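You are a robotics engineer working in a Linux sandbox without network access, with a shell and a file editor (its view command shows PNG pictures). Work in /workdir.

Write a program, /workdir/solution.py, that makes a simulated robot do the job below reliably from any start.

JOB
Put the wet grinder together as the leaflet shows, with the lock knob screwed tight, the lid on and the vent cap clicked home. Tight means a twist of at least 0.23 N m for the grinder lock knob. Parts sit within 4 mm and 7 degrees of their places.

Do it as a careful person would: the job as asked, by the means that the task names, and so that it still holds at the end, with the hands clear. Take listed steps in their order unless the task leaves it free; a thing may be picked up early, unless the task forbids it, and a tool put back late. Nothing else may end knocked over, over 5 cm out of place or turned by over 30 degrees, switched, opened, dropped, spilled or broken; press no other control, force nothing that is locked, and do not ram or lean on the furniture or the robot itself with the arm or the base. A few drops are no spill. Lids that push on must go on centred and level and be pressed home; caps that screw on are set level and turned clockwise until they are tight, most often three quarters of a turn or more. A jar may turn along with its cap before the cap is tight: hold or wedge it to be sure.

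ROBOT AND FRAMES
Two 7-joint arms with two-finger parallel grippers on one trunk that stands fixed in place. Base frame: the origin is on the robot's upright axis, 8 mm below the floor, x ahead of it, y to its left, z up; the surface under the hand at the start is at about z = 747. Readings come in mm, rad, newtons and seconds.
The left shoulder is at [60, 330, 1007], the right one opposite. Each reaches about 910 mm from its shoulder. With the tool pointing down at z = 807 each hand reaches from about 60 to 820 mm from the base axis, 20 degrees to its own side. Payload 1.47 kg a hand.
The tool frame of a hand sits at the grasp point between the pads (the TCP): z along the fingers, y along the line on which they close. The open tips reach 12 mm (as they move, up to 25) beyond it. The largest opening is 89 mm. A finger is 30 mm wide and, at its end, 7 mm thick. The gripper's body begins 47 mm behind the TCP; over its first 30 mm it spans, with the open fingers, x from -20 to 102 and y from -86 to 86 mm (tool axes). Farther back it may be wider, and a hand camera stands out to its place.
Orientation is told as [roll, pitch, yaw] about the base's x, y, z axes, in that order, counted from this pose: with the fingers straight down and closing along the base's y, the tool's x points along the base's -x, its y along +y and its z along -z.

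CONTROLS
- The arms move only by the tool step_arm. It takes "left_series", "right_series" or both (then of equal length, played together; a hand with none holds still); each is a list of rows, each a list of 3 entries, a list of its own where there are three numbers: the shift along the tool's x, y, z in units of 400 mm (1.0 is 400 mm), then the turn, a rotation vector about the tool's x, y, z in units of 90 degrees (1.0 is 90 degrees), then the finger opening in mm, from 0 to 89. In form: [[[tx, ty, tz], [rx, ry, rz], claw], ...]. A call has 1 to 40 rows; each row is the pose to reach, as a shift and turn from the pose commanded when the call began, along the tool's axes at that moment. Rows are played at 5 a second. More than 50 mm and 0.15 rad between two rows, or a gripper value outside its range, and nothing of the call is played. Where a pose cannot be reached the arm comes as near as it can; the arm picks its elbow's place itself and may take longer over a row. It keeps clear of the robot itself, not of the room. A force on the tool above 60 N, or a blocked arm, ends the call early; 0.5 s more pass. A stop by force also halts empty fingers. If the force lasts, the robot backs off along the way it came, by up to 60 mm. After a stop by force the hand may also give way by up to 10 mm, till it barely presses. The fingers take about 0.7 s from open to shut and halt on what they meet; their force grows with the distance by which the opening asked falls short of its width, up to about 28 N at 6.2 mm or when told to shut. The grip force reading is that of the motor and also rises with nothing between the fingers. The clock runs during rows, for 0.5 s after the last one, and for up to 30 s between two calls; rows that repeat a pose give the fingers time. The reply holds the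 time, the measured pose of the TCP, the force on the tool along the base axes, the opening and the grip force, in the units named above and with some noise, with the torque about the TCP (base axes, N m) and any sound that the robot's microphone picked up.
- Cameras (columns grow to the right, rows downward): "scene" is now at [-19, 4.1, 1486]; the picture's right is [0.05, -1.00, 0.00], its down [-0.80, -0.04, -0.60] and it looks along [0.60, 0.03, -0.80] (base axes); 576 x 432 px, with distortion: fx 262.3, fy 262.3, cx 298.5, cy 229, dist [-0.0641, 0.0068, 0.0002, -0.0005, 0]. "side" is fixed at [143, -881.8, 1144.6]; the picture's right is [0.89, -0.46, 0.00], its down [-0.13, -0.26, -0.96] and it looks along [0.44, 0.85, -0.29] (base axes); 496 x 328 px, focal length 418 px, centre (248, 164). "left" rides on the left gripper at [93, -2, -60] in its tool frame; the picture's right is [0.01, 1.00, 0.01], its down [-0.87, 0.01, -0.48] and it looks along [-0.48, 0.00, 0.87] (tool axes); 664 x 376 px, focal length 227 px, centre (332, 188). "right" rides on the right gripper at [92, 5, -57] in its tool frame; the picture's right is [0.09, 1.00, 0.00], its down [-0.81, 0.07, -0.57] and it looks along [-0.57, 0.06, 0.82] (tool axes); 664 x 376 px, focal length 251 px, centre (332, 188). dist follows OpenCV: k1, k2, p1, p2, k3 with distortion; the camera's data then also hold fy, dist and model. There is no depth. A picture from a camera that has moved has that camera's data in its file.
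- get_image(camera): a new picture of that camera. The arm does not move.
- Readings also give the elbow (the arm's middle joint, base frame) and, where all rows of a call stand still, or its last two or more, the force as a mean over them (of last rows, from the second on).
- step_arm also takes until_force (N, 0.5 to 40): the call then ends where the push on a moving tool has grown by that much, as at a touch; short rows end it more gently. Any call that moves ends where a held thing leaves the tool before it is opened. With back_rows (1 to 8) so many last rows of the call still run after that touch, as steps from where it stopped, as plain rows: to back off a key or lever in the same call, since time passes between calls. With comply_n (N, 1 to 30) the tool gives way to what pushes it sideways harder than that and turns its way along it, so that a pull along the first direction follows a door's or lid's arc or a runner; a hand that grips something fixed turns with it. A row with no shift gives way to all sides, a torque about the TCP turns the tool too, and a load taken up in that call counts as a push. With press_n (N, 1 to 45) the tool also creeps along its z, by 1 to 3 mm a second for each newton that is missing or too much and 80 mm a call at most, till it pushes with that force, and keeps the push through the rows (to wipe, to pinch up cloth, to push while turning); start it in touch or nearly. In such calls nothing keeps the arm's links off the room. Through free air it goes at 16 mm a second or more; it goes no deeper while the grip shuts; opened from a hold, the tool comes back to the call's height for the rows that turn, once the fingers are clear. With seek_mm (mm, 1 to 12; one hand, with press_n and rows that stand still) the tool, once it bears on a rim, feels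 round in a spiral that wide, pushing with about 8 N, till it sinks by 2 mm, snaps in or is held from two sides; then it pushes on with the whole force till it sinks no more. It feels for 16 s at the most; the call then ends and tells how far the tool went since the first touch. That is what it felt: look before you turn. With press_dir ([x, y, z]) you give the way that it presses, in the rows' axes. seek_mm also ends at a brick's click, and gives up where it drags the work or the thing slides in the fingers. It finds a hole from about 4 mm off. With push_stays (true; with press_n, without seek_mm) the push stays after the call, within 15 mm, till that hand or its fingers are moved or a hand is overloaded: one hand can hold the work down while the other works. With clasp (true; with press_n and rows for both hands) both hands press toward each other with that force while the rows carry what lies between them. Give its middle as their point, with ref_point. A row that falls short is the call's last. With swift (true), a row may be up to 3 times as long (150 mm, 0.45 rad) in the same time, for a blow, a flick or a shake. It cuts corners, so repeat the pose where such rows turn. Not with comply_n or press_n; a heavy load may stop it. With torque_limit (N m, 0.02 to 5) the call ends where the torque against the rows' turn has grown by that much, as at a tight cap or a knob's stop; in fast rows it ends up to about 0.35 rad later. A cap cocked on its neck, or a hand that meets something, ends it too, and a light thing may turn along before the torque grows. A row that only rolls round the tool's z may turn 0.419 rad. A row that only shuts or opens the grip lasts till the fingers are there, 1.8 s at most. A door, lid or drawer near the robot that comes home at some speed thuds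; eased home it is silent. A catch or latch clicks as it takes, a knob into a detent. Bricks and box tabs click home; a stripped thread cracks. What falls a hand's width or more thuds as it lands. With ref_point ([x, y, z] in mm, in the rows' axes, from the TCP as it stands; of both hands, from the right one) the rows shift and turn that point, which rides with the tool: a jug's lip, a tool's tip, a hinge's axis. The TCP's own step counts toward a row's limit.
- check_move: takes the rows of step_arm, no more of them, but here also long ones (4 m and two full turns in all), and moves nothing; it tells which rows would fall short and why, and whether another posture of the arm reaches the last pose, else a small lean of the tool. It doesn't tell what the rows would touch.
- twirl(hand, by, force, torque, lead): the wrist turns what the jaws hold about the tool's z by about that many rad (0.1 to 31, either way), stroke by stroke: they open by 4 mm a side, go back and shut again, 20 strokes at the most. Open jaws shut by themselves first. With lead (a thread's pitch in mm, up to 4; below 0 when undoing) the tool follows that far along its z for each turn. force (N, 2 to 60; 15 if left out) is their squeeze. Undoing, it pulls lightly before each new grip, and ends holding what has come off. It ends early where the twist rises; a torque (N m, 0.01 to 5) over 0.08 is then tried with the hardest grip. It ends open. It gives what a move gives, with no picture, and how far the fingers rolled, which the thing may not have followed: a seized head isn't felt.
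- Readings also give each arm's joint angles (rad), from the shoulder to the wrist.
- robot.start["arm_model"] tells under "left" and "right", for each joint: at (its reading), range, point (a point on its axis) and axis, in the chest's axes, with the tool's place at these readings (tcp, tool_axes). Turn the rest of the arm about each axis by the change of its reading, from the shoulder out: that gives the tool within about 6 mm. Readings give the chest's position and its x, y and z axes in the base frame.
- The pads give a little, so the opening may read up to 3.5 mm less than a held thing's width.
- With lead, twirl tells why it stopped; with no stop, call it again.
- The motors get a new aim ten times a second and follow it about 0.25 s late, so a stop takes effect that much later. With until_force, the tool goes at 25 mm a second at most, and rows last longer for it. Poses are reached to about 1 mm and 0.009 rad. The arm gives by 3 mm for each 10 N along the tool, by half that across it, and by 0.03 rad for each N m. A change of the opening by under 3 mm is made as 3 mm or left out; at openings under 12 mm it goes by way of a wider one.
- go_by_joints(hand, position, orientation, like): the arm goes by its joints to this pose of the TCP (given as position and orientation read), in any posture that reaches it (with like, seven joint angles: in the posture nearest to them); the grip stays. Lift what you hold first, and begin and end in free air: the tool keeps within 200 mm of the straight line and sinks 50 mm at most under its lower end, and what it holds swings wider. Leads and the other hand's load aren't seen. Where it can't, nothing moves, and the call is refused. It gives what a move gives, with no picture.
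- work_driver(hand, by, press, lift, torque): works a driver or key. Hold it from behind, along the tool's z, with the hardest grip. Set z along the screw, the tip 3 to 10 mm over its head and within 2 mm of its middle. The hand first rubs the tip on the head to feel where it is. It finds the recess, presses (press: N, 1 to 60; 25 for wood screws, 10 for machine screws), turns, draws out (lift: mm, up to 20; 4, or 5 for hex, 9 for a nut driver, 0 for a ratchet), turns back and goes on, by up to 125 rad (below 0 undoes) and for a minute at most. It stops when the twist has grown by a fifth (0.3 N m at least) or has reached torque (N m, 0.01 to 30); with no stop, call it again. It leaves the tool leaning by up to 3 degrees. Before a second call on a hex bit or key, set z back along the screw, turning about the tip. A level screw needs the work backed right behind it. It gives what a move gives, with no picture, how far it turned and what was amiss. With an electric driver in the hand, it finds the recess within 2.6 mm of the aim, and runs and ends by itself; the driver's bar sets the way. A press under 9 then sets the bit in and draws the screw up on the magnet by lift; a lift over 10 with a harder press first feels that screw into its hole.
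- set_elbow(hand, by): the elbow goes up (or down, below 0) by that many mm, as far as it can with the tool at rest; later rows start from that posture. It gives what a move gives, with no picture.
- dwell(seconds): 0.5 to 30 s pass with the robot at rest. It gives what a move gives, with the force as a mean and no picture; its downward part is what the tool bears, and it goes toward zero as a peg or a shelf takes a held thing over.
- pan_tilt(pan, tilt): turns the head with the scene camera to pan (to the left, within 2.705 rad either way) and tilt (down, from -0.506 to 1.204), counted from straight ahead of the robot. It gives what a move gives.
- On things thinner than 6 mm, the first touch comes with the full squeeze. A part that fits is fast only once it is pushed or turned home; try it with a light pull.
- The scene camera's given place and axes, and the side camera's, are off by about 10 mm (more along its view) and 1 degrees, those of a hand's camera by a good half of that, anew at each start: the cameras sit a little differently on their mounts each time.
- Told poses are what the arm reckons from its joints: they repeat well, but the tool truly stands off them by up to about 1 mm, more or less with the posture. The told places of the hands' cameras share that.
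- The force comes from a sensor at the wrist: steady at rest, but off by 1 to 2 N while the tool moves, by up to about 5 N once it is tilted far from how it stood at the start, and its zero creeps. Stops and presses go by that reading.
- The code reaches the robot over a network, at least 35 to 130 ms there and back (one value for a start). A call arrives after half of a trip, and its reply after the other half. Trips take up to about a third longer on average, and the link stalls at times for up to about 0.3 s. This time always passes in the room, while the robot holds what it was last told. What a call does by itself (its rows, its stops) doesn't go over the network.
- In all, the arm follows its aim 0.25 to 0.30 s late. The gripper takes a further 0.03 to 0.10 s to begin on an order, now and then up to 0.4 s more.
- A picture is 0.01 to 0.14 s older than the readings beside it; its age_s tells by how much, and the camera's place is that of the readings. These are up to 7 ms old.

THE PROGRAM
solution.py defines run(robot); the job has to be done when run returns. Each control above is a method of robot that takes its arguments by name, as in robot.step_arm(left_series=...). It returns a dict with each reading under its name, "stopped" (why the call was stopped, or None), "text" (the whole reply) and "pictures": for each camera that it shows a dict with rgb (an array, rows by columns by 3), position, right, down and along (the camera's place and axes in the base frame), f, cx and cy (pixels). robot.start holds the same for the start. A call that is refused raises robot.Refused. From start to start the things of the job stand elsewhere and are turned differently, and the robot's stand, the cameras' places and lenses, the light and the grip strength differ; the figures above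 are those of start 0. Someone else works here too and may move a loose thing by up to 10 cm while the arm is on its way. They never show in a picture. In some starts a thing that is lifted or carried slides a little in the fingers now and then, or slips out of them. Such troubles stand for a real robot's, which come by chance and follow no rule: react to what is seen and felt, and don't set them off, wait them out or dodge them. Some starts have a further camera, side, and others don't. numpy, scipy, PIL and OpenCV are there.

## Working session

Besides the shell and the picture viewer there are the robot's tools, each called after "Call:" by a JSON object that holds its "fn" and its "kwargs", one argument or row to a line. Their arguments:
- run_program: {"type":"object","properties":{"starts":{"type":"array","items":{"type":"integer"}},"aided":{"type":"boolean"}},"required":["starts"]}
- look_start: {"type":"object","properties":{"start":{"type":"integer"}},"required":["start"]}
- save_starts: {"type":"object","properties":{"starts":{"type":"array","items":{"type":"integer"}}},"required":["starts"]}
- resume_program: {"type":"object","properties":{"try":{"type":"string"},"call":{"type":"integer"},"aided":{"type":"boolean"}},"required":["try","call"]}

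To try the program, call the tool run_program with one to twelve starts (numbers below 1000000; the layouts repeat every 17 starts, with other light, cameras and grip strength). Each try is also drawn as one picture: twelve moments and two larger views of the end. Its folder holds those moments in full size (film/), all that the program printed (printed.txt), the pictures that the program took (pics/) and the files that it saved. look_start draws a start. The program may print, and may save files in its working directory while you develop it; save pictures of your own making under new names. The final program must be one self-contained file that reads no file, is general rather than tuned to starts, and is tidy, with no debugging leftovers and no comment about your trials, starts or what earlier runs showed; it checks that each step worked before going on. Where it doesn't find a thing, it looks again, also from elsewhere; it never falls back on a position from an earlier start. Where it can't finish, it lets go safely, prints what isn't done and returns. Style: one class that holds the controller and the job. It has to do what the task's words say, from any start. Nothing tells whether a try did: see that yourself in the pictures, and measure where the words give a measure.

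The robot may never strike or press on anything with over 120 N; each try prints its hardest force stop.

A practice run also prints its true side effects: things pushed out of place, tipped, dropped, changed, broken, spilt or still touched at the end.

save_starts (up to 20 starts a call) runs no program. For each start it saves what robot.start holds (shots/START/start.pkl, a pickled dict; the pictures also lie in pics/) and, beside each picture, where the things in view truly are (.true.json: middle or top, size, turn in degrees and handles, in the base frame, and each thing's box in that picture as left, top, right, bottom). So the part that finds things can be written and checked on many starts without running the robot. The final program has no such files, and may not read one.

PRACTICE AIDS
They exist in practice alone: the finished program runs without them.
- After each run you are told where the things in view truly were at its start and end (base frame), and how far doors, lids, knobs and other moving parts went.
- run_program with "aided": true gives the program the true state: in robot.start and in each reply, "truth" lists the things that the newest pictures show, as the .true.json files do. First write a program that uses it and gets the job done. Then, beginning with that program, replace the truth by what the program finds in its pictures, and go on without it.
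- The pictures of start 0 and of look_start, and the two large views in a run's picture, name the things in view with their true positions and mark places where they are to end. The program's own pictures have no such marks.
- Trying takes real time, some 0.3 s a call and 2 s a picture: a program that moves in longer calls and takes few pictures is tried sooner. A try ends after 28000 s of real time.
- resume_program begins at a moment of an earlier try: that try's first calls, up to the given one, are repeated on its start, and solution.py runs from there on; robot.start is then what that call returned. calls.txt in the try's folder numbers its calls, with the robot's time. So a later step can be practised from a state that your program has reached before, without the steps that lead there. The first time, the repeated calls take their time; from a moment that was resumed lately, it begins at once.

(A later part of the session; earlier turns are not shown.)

View /workdir/v/a.png

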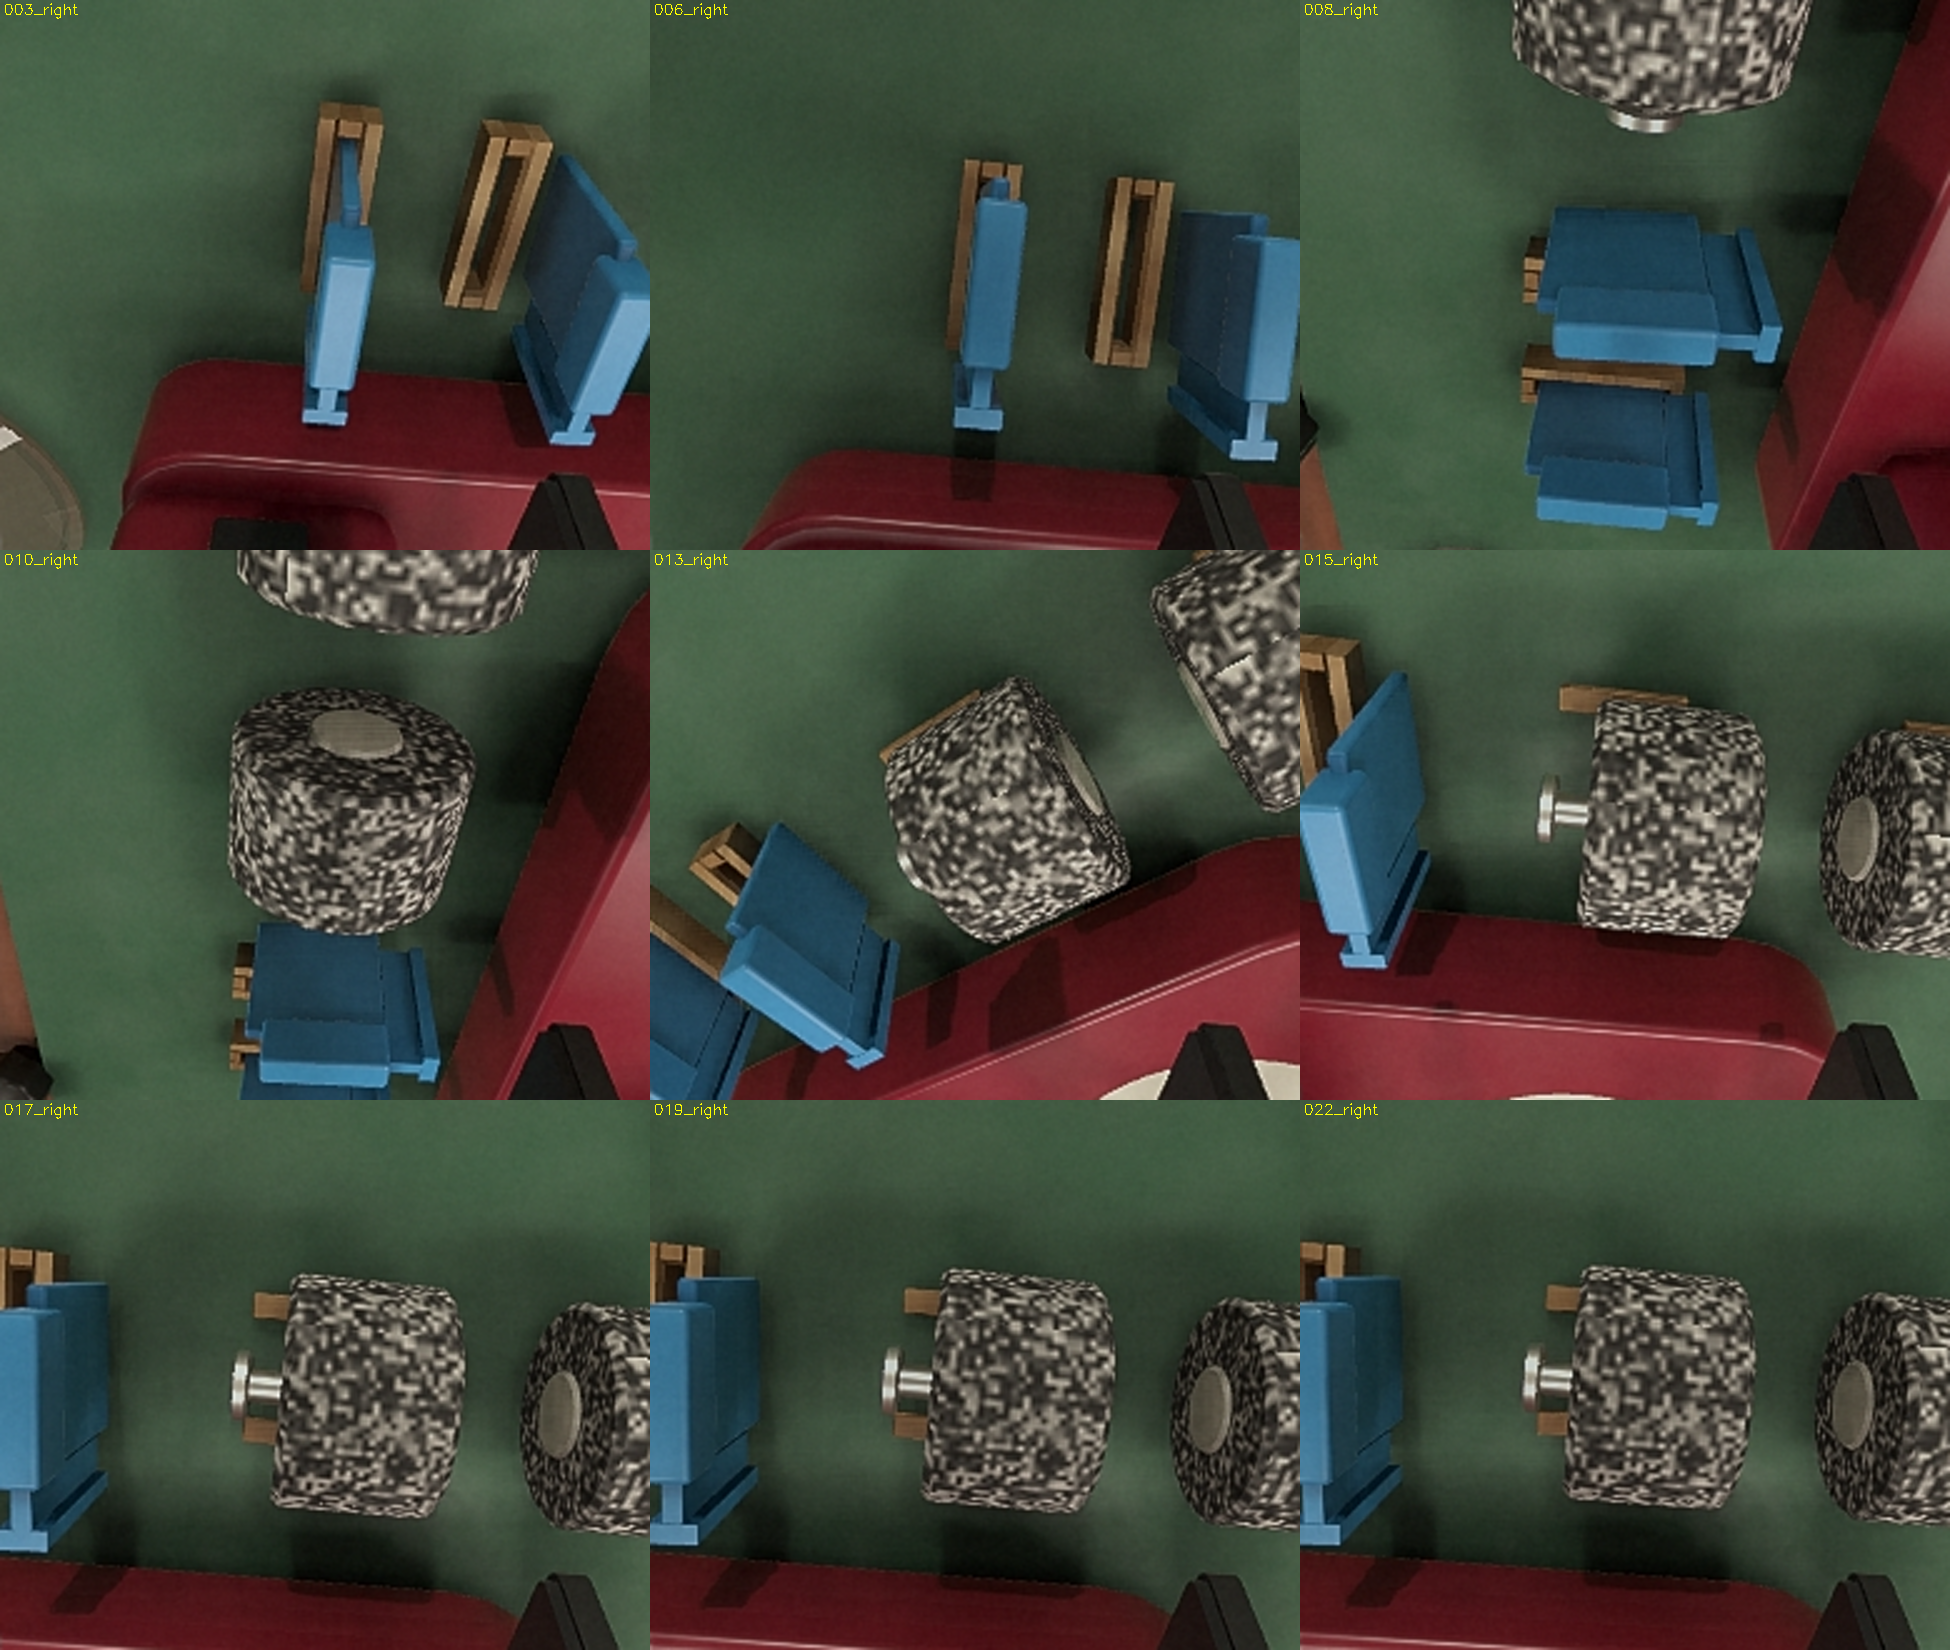

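View /workdir/v/b.png

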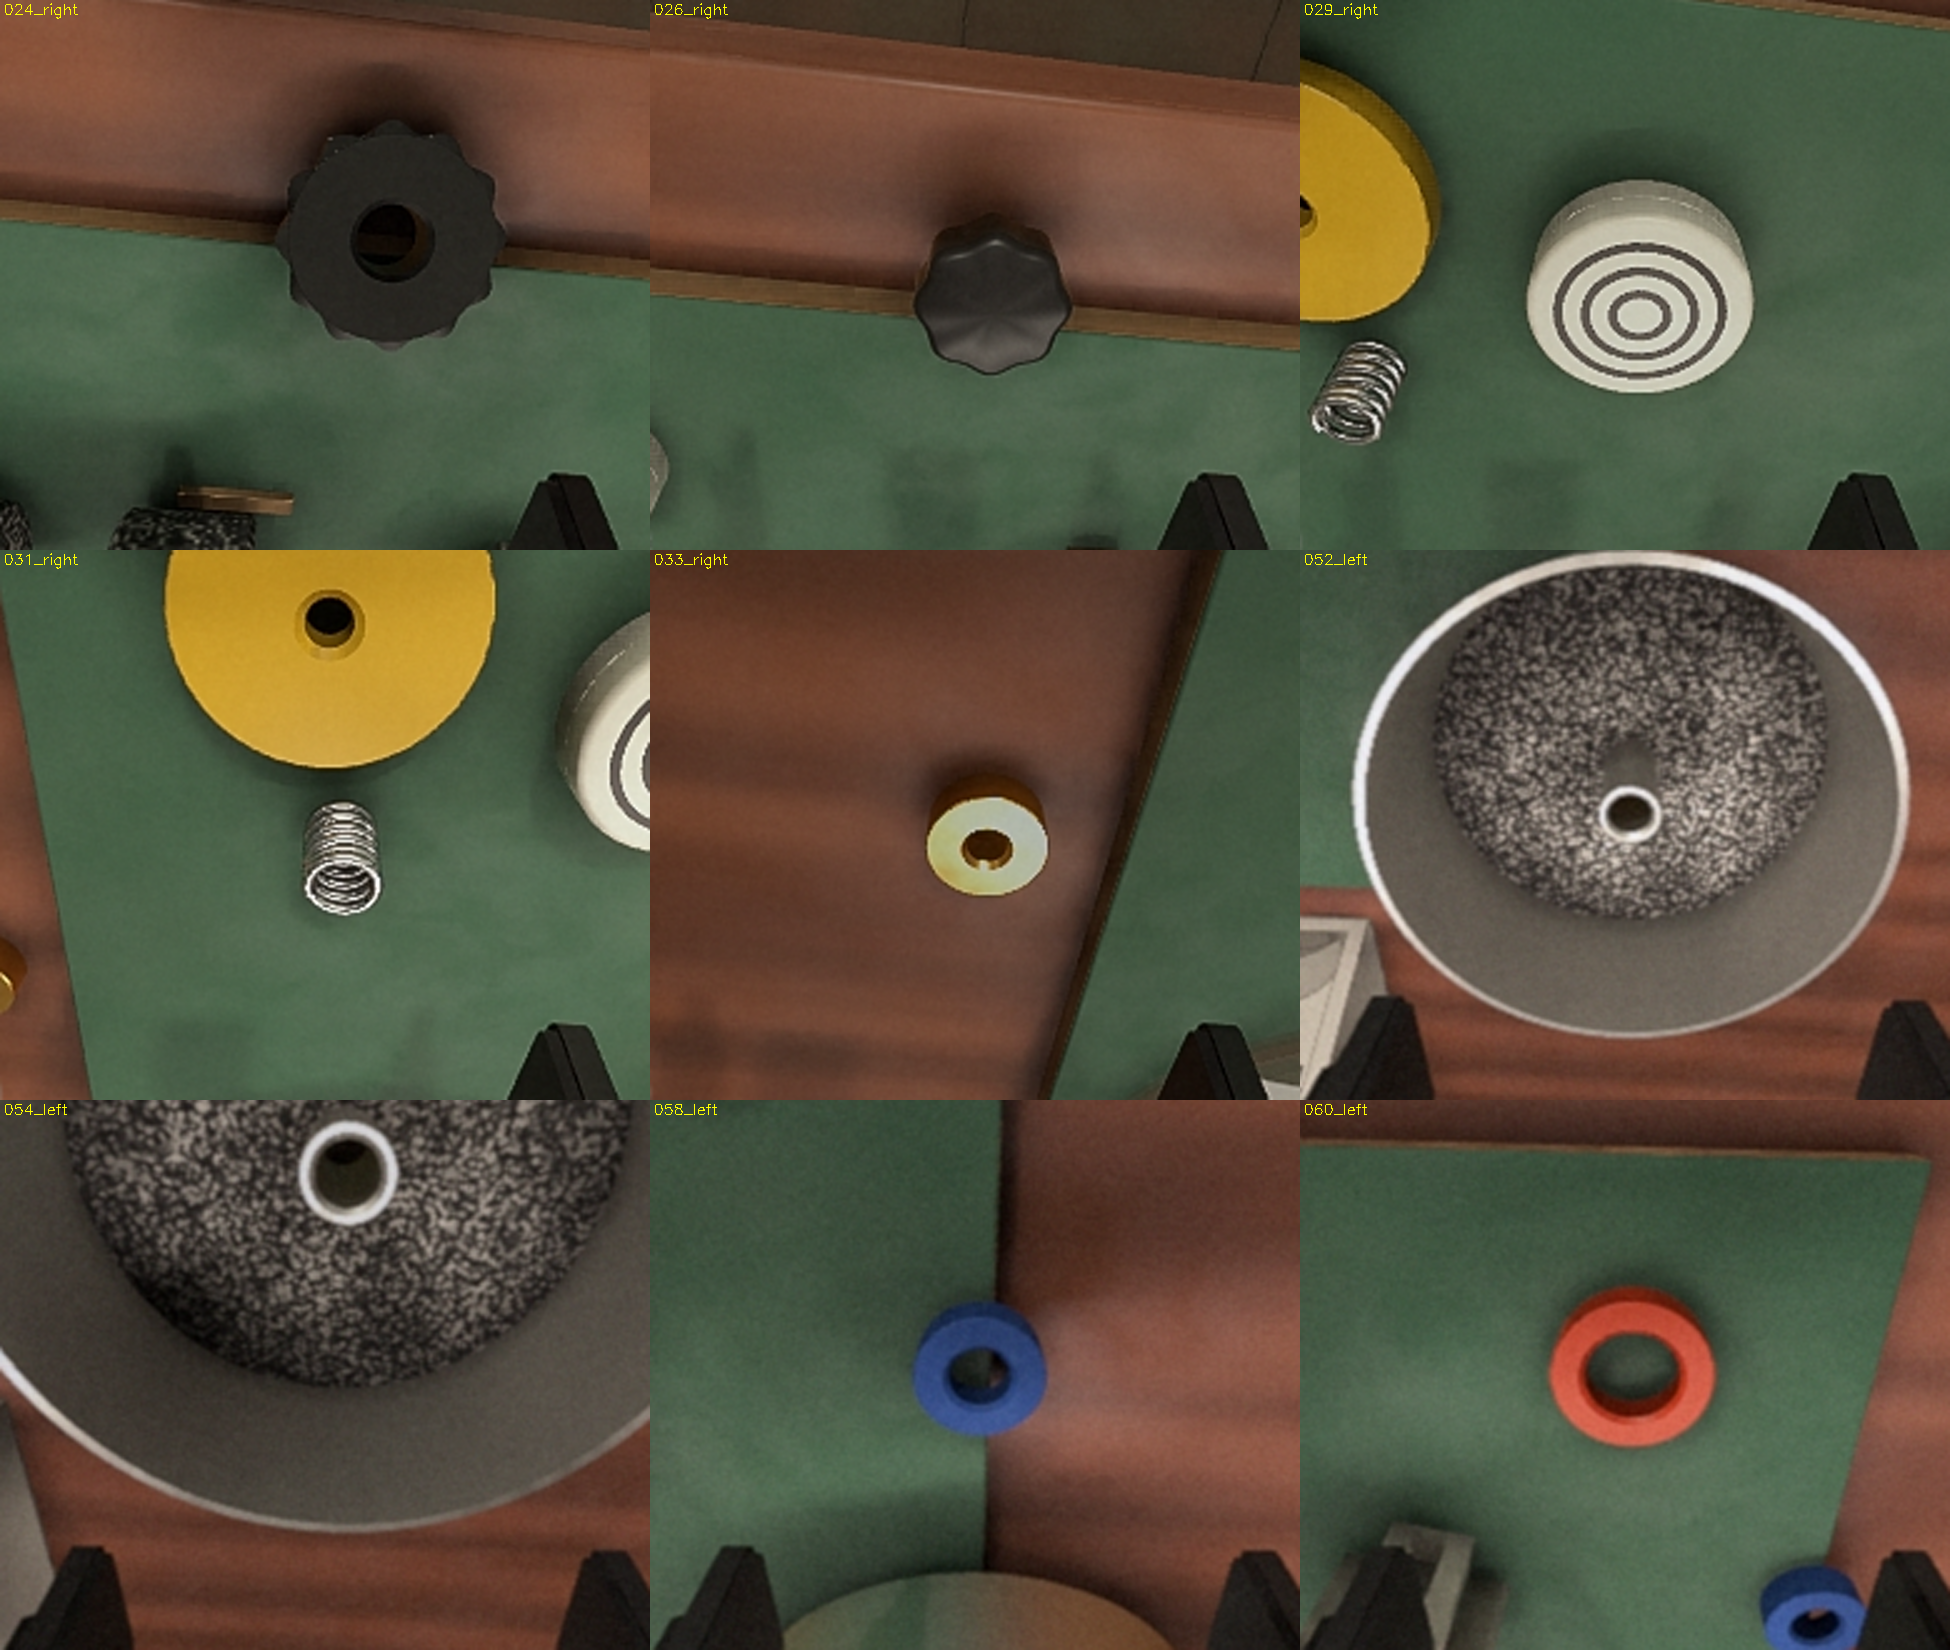

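View /workdir/v/c.png

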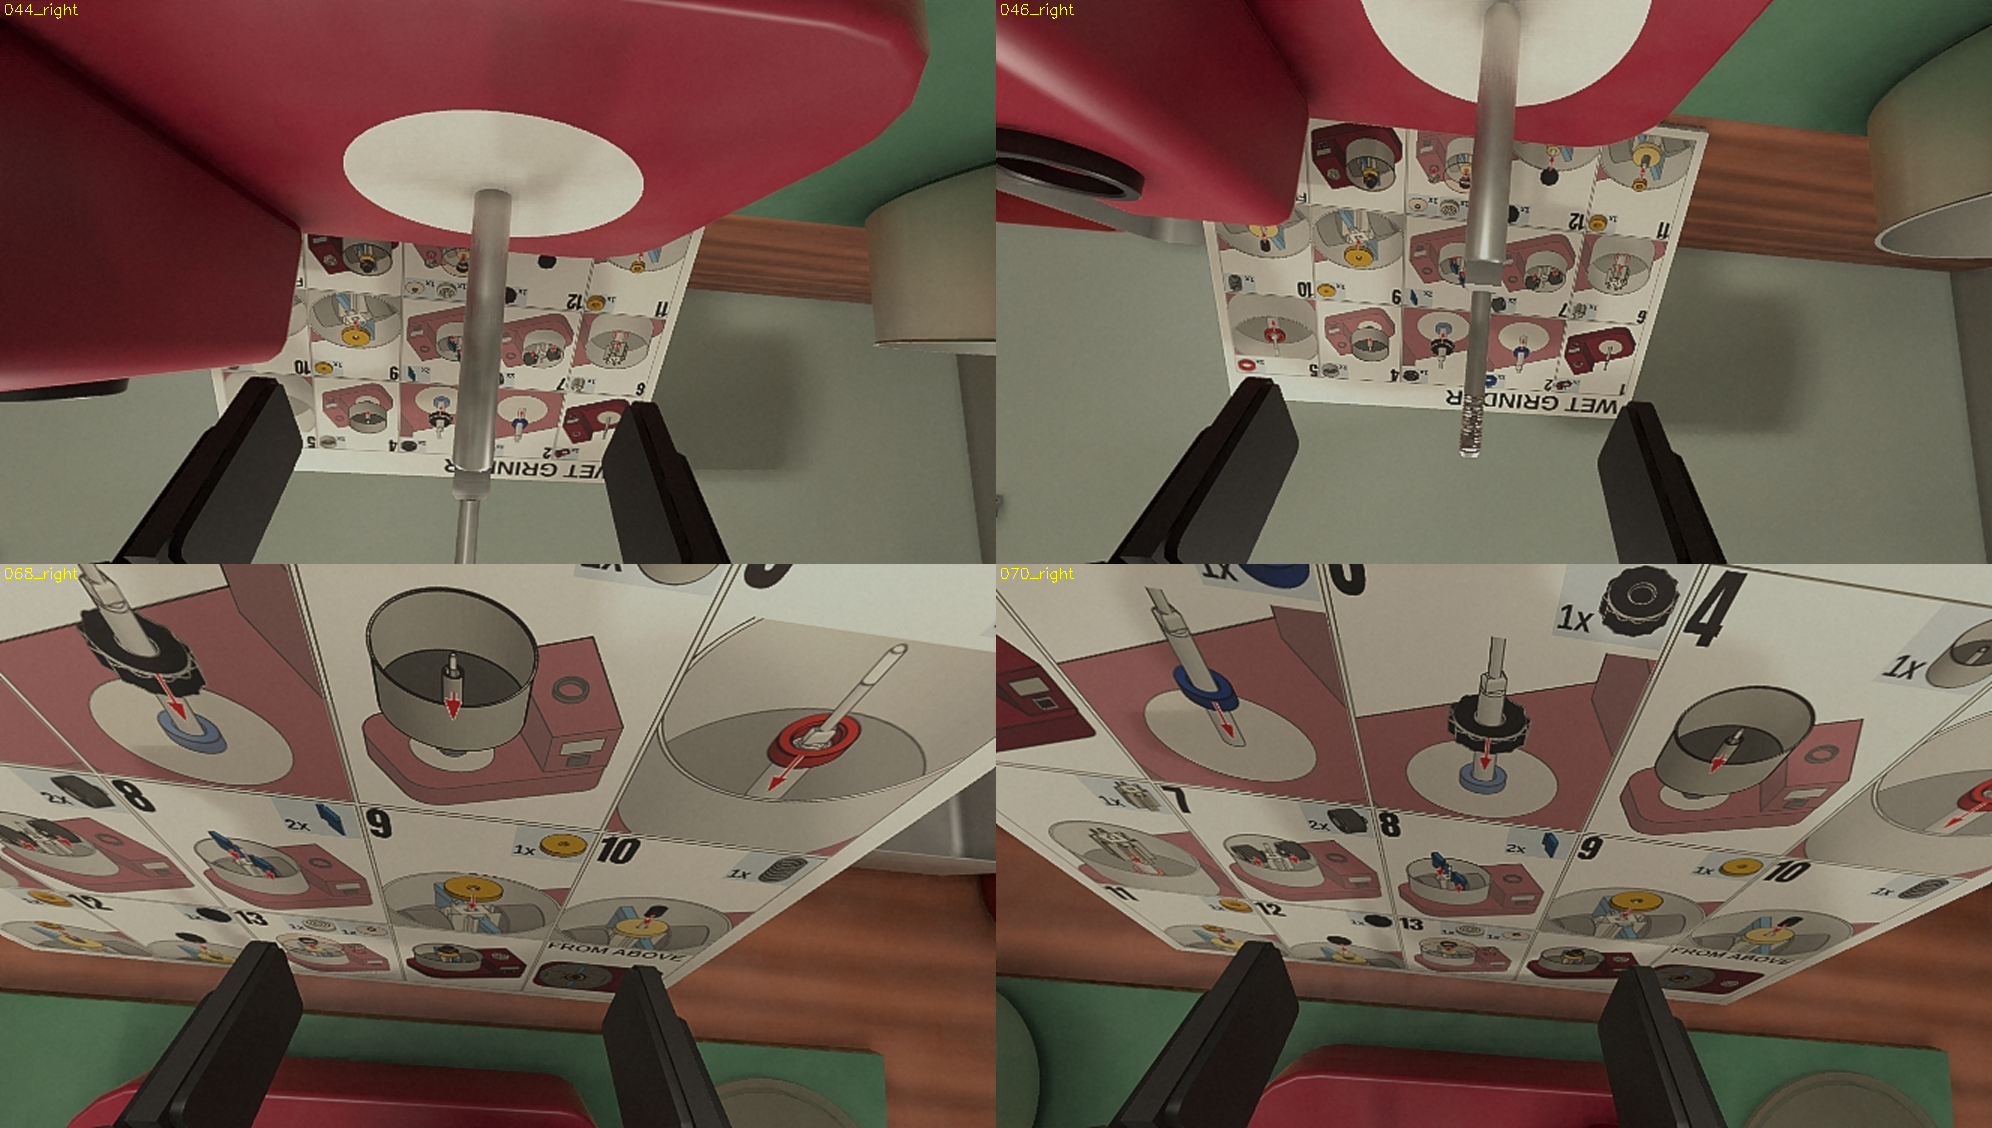

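View /workdir/v/c.png

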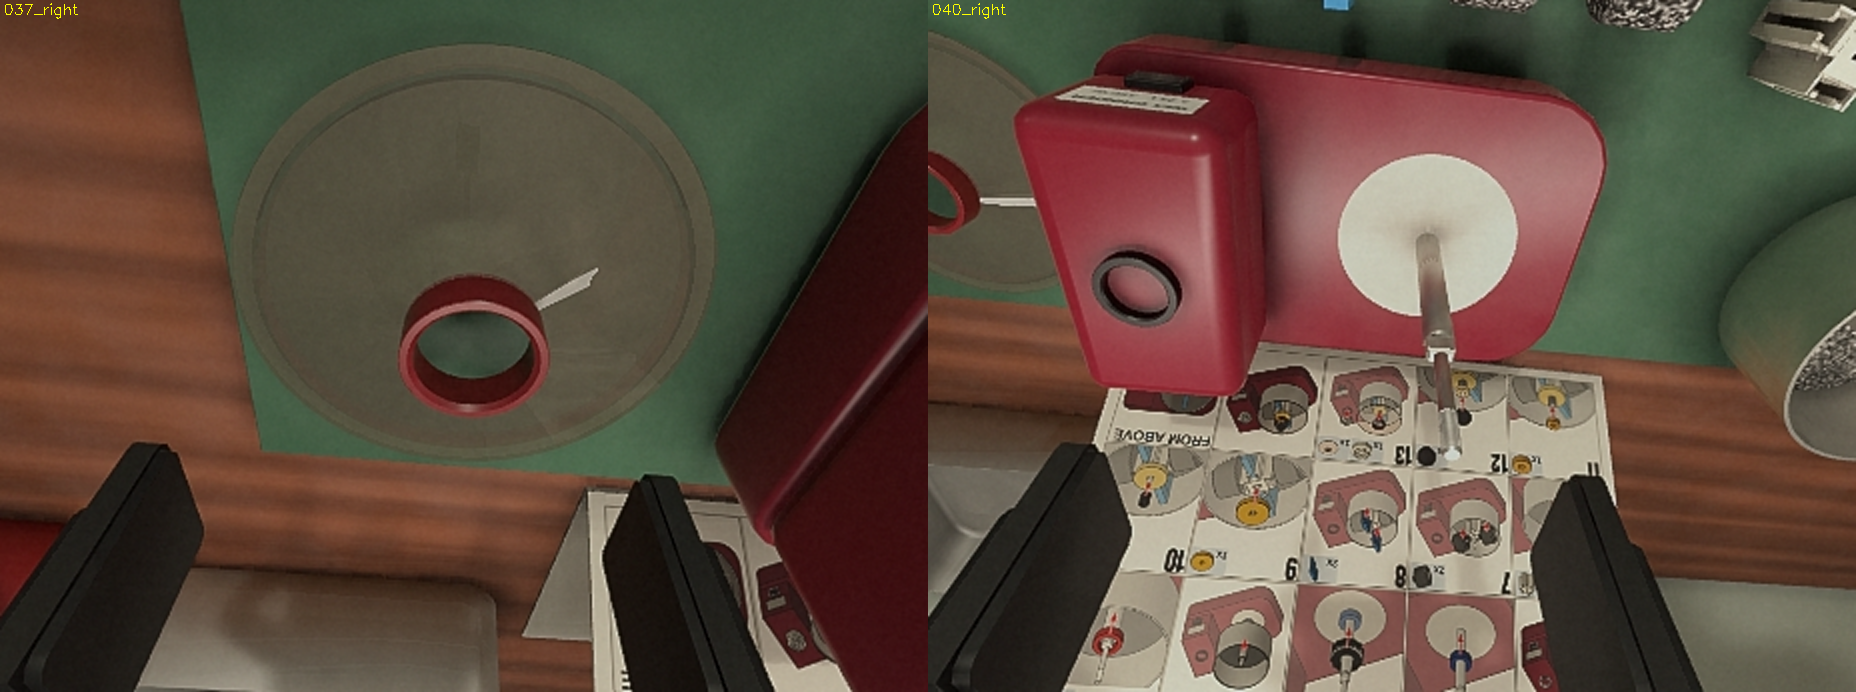

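```bash
cd /workdir && cat > kin.py <<'E'
import numpy as np,pickle
from scipy.spatial.transform import Rotation as Rot
np.set_printoptions(precision=3,suppress=True,linewidth=160)
for s in (0,5):
  d=pickle.load(open(f'shots/{s}/start.pkl','rb'))
  for h in ('left','right'):
    m=d['arm_model'][h]
    R=np.eye(3);t=np.zeros(3);P=[];A=[]
    for p,a,q in zip(m['point'],m['axis'],m['at']):
        p=np.array(p);a=np.array(a)/np.linalg.norm(a)
        P.append(R@p+t);A.append(R@a)
        r=Rot.from_rotvec(-q*a).as_matrix()
        t=t+R@(p-r@p);R=R@r
    print(h,d['chest position']);print(np.round(P,1).tolist());print(np.round(A,2).tolist());print(R@m['tcp']+t,np.round(R@np.array(m['tool_axes']).T,3).tolist())
E
python3 kin.py
```

```text
left [0.1, 0.0, 1007.0]
[[60.0, 330.0, 0.0], [60.0, 330.0, 0.0], [60.0, 330.0, 293.0], [112.5, 330.0, 293.0], [35.0, 330.0, 635.6], [35.0, 330.0, 635.6], [-41.0, 330.0, 732.5]]
[[0.0, 0.0, -1.0], [0.0, 1.0, 0.0], [-0.0, 0.0, -1.0], [0.0, 1.0, 0.0], [0.0, 0.0, -1.0], [0.0, 1.0, -0.0], [0.0, -0.0, -1.0]]
[-40.936 330.023 882.285] [[-1.0, -0.0, -0.0], [0.0, -1.0, 0.0], [-0.0, 0.0, 1.0]]
right [0.1, 0.0, 1007.0]
[[60.0, -330.0, 0.0], [60.0, -330.0, 0.0], [60.0, -330.0, 292.9], [112.5, -330.0, 293.0], [35.1, -330.1, 635.4], [35.1, -330.1, 635.4], [-41.0, -330.1, 732.4]]
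[[0.0, 0.0, 1.0], [-0.0, 1.0, 0.0], [-0.0, 0.0, 1.0], [-0.0, 1.0, -0.0], [0.0, 0.0, 1.0], [-0.0, 1.0, 0.0], [0.0, -0.0, 1.0]]
[ -40.971 -330.044  882.184] [[-1.0, 0.0, 0.0], [-0.0, -1.0, -0.0], [0.0, -0.0, 1.0]]
left [-0.1, 0.0, 1006.9]
[[60.0, 330.0, 0.0], [60.0, 330.0, 0.0], [60.0, 330.1, 293.0], [112.5, 330.0, 293.0], [35.0, 330.0, 635.5], [35.0, 330.0, 635.5], [-40.9, 330.0, 732.5]]
[[0.0, 0.0, -1.0], [0.0, 1.0, 0.0], [0.0, -0.0, -1.0], [-0.0, 1.0, -0.0], [0.0, -0.0, -1.0], [0.0, 1.0, -0.0], [-0.0, -0.0, -1.0]]
[-40.896 329.992 882.331] [[-1.0, 0.0, 0.0], [-0.0, -1.0, 0.0], [0.0, 0.0, 1.0]]
right [-0.1, 0.0, 1006.9]
[[60.0, -330.0, 0.0], [60.0, -330.0, 0.0], [60.0, -330.0, 293.0], [112.5, -329.9, 293.0], [35.0, -330.0, 635.5], [35.0, -330.0, 635.5], [-41.0, -330.0, 732.4]]
[[0.0, 0.0, 1.0], [-0.0, 1.0, 0.0], [-0.0, -0.0, 1.0], [-0.0, 1.0, 0.0], [-0.0, -0.0, 1.0], [0.0, 1.0, 0.0], [-0.0, -0.0, 1.0]]
[ -41.006 -329.933  882.234] [[-1.0, 0.0, -0.0], [-0.0, -1.0, -0.0], [-0.0, -0.0, 1.0]]
```

```bash
cd /workdir && cat > xlib.py <<'E'
import numpy as np, os, sys, pickle, time
from scipy.spatial.transform import Rotation as Rot
np.set_printoptions(precision=3,suppress=True,linewidth=160)
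R0=np.diag([-1.,1.,-1.])
def ori(r,p,y): return Rot.from_euler('xyz',[r,p,y]).as_matrix()@R0
def rv(w): return Rot.from_rotvec(w).as_matrix()
def att(az,tilt=0,spin=0):
    return Rot.from_euler('ZYZ',[az,-tilt,spin],degrees=True).as_matrix()@np.diag([1.,-1,-1])
class X:
    def __init__(s,robot):
        s.r=robot; s.st=robot.start; s.mount={}; s.cmd={}; s.shots=[]; s.claw={}
        s.model=robot.start.get('arm_model')
        for h in ('left','right'):
            p,R=s.pose(h); s.cmd[h]=(p,R); s.claw[h]=89
            c=s.st['pictures'].get(h) or robot.get_image(camera=h)['pictures'][h]
            s.mount[h]=(R.T@(c['position']-p),R.T@np.array([c['right'],c['down'],c['along']]).T)
    def pose(s,h): return np.array(s.st[h+'_position']),ori(*s.st[h+'_orientation'])
    def home(s,h,p,R):
        sg=1 if h=='right' else -1
        az=np.arctan2(p[1]+330*sg,p[0]-60)
        s.st=s.r.go_by_joints(hand=h,position=list(p),orientation=list(Rot.from_matrix(R@R0).as_euler('xyz')),like=[az*sg,-.3,0,2,0,1.4,0])
        s.cmd[h]=(np.array(p,float),R); s.rep(h,'home')
    def rep(s,h,w):
        p,R=s.cmd[h];q,Rq=s.pose(h)
        print(w,h,np.round(p,1),'err',np.round(q-p,1),np.round(Rot.from_matrix(Rq@R.T).as_rotvec(),3),s.st['stopped'],np.round(s.st[h+'_joint angles'],2),'F',s.st[h+'_ft_force'],s.st[h+'_torque'],s.st[h+'_opening'],s.st[h+'_gripper_force'],{k:v for k,v in s.st.items() if not k.startswith(('left_','right_','chest','head','text','truth','pictures','stopped','time')) and 'joints allow' not in k})
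    def move(s,h,p=None,R=None,claw=None,step=45,hold=1,**kw):
        p0,Ra=s.cmd[h]
        p=p0 if p is None else np.array(p,float); R=Ra if R is None else R
        if claw is not None: s.claw[h]=claw
        d=Ra.T@(p-p0); w=Rot.from_matrix(Ra.T@R).as_rotvec()
        n=min(40-hold,int(max(np.linalg.norm(d)/step,np.linalg.norm(w)/.14))+1)
        rows=[[list(d*k/n/400),list(w*k/n/(np.pi/2)),s.claw[h]] for k in range(1,n+1)]
        s.st=s.r.step_arm(**{h+'_series':rows+[rows[-1]]*hold},**kw)
        s.cmd[h]=(p,R); s.rep(h,'move')
        if s.st['stopped'] or np.linalg.norm(s.pose(h)[0]-p)>4 or 'press_n' in kw or 'comply_n' in kw: s.cmd[h]=s.pose(h)
    def by(s,h,d,**kw): s.move(h,s.cmd[h][0]+d,**kw)
    def aim(s,h,target,dist,R):
        o,C=s.mount[h]
        cam=np.array(target)-R@C[:,2]*dist
        s.move(h,cam-R@o,R)
    def pic(s,h,tag=''):
        r=s.r.get_image(camera=h); c=dict(r['pictures'][h]); c['tag']=tag; c['cam']=h
        c['state']={k:v for k,v in s.st.items() if k not in('pictures','text','truth')}; c['truth']=r.get('truth')
        s.shots.append(c); pickle.dump(s.shots,open('shots.pkl','wb')); return r
    def look(s,h,p,d,R,tag=''):
        s.aim(h,p,d,R); return s.pic(h,tag)
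E
cat > solution.py <<'E'
import sys; sys.path.insert(0,'/workdir')
from xlib import *
def run(robot):
    x=X(robot)
    x.home('left',[350,450,1080],att(0,20))
    x.home('right',[350,-300,1080],att(0,20))
    h='right'
    for az,t in ((0,35),(45,35),(90,10),(135,0),(45,55),(-45,10),(0,5)):
        x.look(h,[529,211,813],150,att(az,t),'holder')
    for az,t in ((0,35),(60,35),(120,10),(30,55),(-60,20),(-100,5),(0,5)):
        x.look(h,[502,60,810],170,att(az,t),'stones')
    x.move(h,[450,-100,1050],att(0,30))
    for az,t in ((0,35),(45,35),(75,45),(25,50)):
        x.look(h,[660,5,977],125,att(az,t),'shaft')
    x.move(h,[400,-150,1100],att(0,30))
    # the gripper, from the other hand
    x.move('right',[430,-100,1130],att(0,0,0))
    x.move('left',[430,100,1050],att(0,0))
    x.move('right',[430,-30,1100],att(90,0,0))
    x.move('right',[430,-30,1100],att(90,100,0))
    for c in (89,60,34,10):
        x.move('left',[430,100,1050],att(0,0),claw=c,hold=4); x.pic(h,'gside')
    for c in (10,34,60,75,89):
        x.move('left',[430,100,1050],att(90,0),claw=c,hold=4); x.pic(h,'gfront')
    x.move('right',[430,-130,1100],att(0,30,0))
    x.move('right',[420,-60,880],att(0,30,0))
    for c in (89,60,30,0):
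        x.move('right',claw=c,hold=4); x.pic(h,'fingers')
    x.move('right',claw=89)
    for az,t in ((0,35),(30,5),(-60,20),(-20,60)):
        x.look(h,[663,-310,800],180,att(az,t),'lid')
    x.move(h,[350,-400,1080],att(0,20))
    h='left'
    for az,t in ((0,30),(60,20),(-60,20),(0,55),(0,5)):
        x.look(h,[698,341,850],180,att(az,t),'drum')
    x.move(h,[450,341,1000],att(0,20))
    for az,t in ((0,30),(-60,35),(-120,10),(-30,55),(60,20),(100,5),(0,5)):
        x.look(h,[502,60,810],170,att(az,t),'stones')
E
```

```text
(no output)
```

Call:
{"fn": "run_program", "kwargs": {
  "starts": [0],
  "aided": true
}}

```text
start 0: the program ran to its end; ended at 148 s after 107 calls; force stops 0; side effects: none; picture: runs/004_start0/film.png
truly, at the start (base frame, mm): blue shaft seal middle [533.0, 343.0, 764.0], turned 130.0 degrees; black drive coupling middle [377.0, 147.0, 764.0], turned -71.0 degrees; steel grinder drum middle [698.0, 341.0, 805.0], turned 119.0 degrees; red thrust bush middle [440.0, 281.0, 764.0], turned 101.0 degrees; white stone holder middle [529.0, 211.0, 786.0], turned 165.0 degrees; roller stone middle [503.0, 106.0, 790.0], turned -1.0 degrees; blue batter wiper middle [508.0, -55.0, 790.0], turned -178.0 degrees; roller stone middle [501.0, 16.0, 790.0], turned 179.0 degrees; blue batter wiper middle [505.0, -122.0, 791.0], turned 179.0 degrees; yellow keeper disc middle [422.0, -343.0, 764.0], turned -62.0 degrees; pressure spring middle [470.0, -336.0, 769.0], turned -67.0 degrees; brass spring collar middle [535.0, -434.0, 753.0], turned -107.0 degrees; clear grinder lid middle [663.0, -310.0, 780.0], turned 108.0 degrees; grinder lock knob middle [368.0, -166.0, 761.0], turned -19.0 degrees; white vent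 cap middle [437.0, -273.0, 766.0], turned 66.0 degrees; wet grinder base middle [659.0, -41.0, 868.0], turned -91.0 degrees
truly, at the end (base frame, mm): blue shaft seal middle [534.0, 334.0, 764.0], turned 132.0 degrees; black drive coupling middle [378.0, 138.0, 763.0], turned -83.0 degrees; steel grinder drum middle [699.0, 338.0, 805.0], turned 121.0 degrees; red thrust bush middle [443.0, 270.0, 764.0], turned 102.0 degrees; white stone holder middle [535.0, 203.0, 786.0], turned 167.0 degrees; roller stone middle [512.0, 96.0, 789.0], turned 1.0 degrees; blue batter wiper middle [524.0, -92.0, 775.0], turned -179.0 degrees; roller stone middle [514.0, 6.0, 789.0], turned -179.0 degrees; blue batter wiper middle [522.0, -132.0, 791.0], turned -179.0 degrees; yellow keeper disc middle [446.0, -355.0, 764.0], turned -60.0 degrees; pressure spring middle [494.0, -347.0, 769.0], turned -65.0 degrees; brass spring collar middle [535.0, -434.0, 753.0], turned -107.0 degrees; clear grinder lid middle [685.0, -314.0, 780.0], turned 110.0 degrees; grinder lock knob middle [374.0, -167.0, 760.0], turned -27.0 degrees; white vent cap middle [458.0, -284.0, 766.0], turned 68.0 degrees; green work board middle [594.0, -37.0, 760.0], turned -89.0 degrees
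-0.1] [ 0.003  0.002 -0.002] None [-0.88  0.23  0.86  2.17 -0.45  0.32  0.32] F [0.3, -0.6, 0.6] [0.08, 0.07, 0.05] 88.9 0.0 {}
move left [681.4 305.6 939.8] err [-0.5  0.1 -0.3] [0.004 0.003 0.   ] None [-0.26  0.49  0.52  1.57 -0.65  1.1   1.52] F [0.2, 0.1, -0.2] [0.0, 0.01, 0.01] 88.9 0.1 {}
move left [675.7 373.  939.8] err [0.1 0.6 0. ] [-0.001 -0.003 -0.001] None [-1.02  0.74  1.13  1.61 -0.41  1.02 -0.93] F [0.4, -0.1, 0.2] [0.03, 0.05, 0.0] 88.9 0.0 {}
move left [614.6 337.7 901.2] err [-0.  -0.4 -0.3] [-0.002 -0.    -0.002] None [-0.59  0.3   0.65  2.55  0.22 -0.64 -0.31] F [0.7, -0.3, 0.0] [0.03, 0.06, 0.04] 88.9 0.1 {}
move left [683.6 337.7 946.8] err [-0.  -0.3 -0.1] [ 0.    -0.004  0.002] None [ 0.35  0.51 -0.47  1.49  0.25  1.11 -0.16] F [0.1, -0.1, -0.2] [0.01, 0.02, 0.0] 88.9 0.1 {}
move left [ 450.  341. 1000.] err [ 0.4  0.1 -0.3] [ 0.002 -0.002  0.001] None [ 0.4  -0.59 -0.39  2.56 -0.32  0.8   0.22] F [0.3, -0.1, 0.0] [0.01, 0.04, 0.0] 88.9 0.1 {}
move left [448.3  56.7 881.6] err [-0.3 -0.6 -0. ] [ 0.003  0.001 -0.004] None [ 0.32 -0.04  0.34  2.48 -0.86  0.4   1.41] F [-0.1, 0.0, -0.3] [0.0, -0.04, 0.01] 88.9 0.1 {}
move left [469.3 110.1 876.7] err [ 0.4 -0.   0.3] [-0.003  0.001 -0.   ] None [ 1.78 -0.32 -1.34  2.62  0.52  0.12 -1.17] F [0.0, -0.1, -0.1] [0.01, -0.01, 0.01] 88.9 0.0 {}
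move left [512.1  84.1 895.7] err [ 0.2  0.9 -0.3] [-0.003 -0.003  0.   ] None [ 2.61 -0.44 -2.07  1.97 -0.25  0.97 -1.46] F [0.2, -0.1, -0.4] [0.0, 0.04, 0.0] 88.9 0.0 {}
move left [432.   96.6 852.2] err [ 0.   0.3 -0.3] [0.002 0.003 0.   ] None [ 2.58 -0.84 -1.84  2.84  0.52 -1.21 -0.87] F [0.2, -0.1, 0.1] [0.01, 0.04, -0.01] 88.9 0.0 {}
move left [484.6  23.3 889.9] err [-21.7  30.8 -15.6] [ 0.07  -0.271 -0.634] None [ 3.06 -1.19 -1.66  2.01  1.36 -1.65 -0.79] F [0.5, 0.3, 0.1] [-0.04, 0.06, -0.02] 88.9 0.1 {'left hand out of reach, approached as far as the arm can': 'row 8 (row 8: joint 1, 6 at its end (1 is at the shoulder); short by 9.0 mm and 0.14 rad)'}
move left [508.4  42.4 897.6] err [-43.2  13.7 -22.1] [ 0.391 -0.367 -1.23 ] None [ 3.06 -1.2  -1.66  1.98  1.38 -1.66 -0.76] F [0.3, 0.5, 0.1] [-0.05, 0.02, -0.02] 88.9 0.0 {'left hand out of reach, approached as far as the arm can': 'row 1 (row 1: joint 1, 6 at its end (1 is at the shoulder); short by 3.0 mm and 0.07 rad)'}
move left [483.6  56.7 897.6] err [-0.5  0.4 -0.1] [0.005 0.003 0.   ] None [ 3.06 -1.14 -1.66  1.45  1.92 -1.52 -1.8 ] F [0.0, -0.2, 0.0] [0.02, 0.0, 0.0] 88.9 0.2 {}
```

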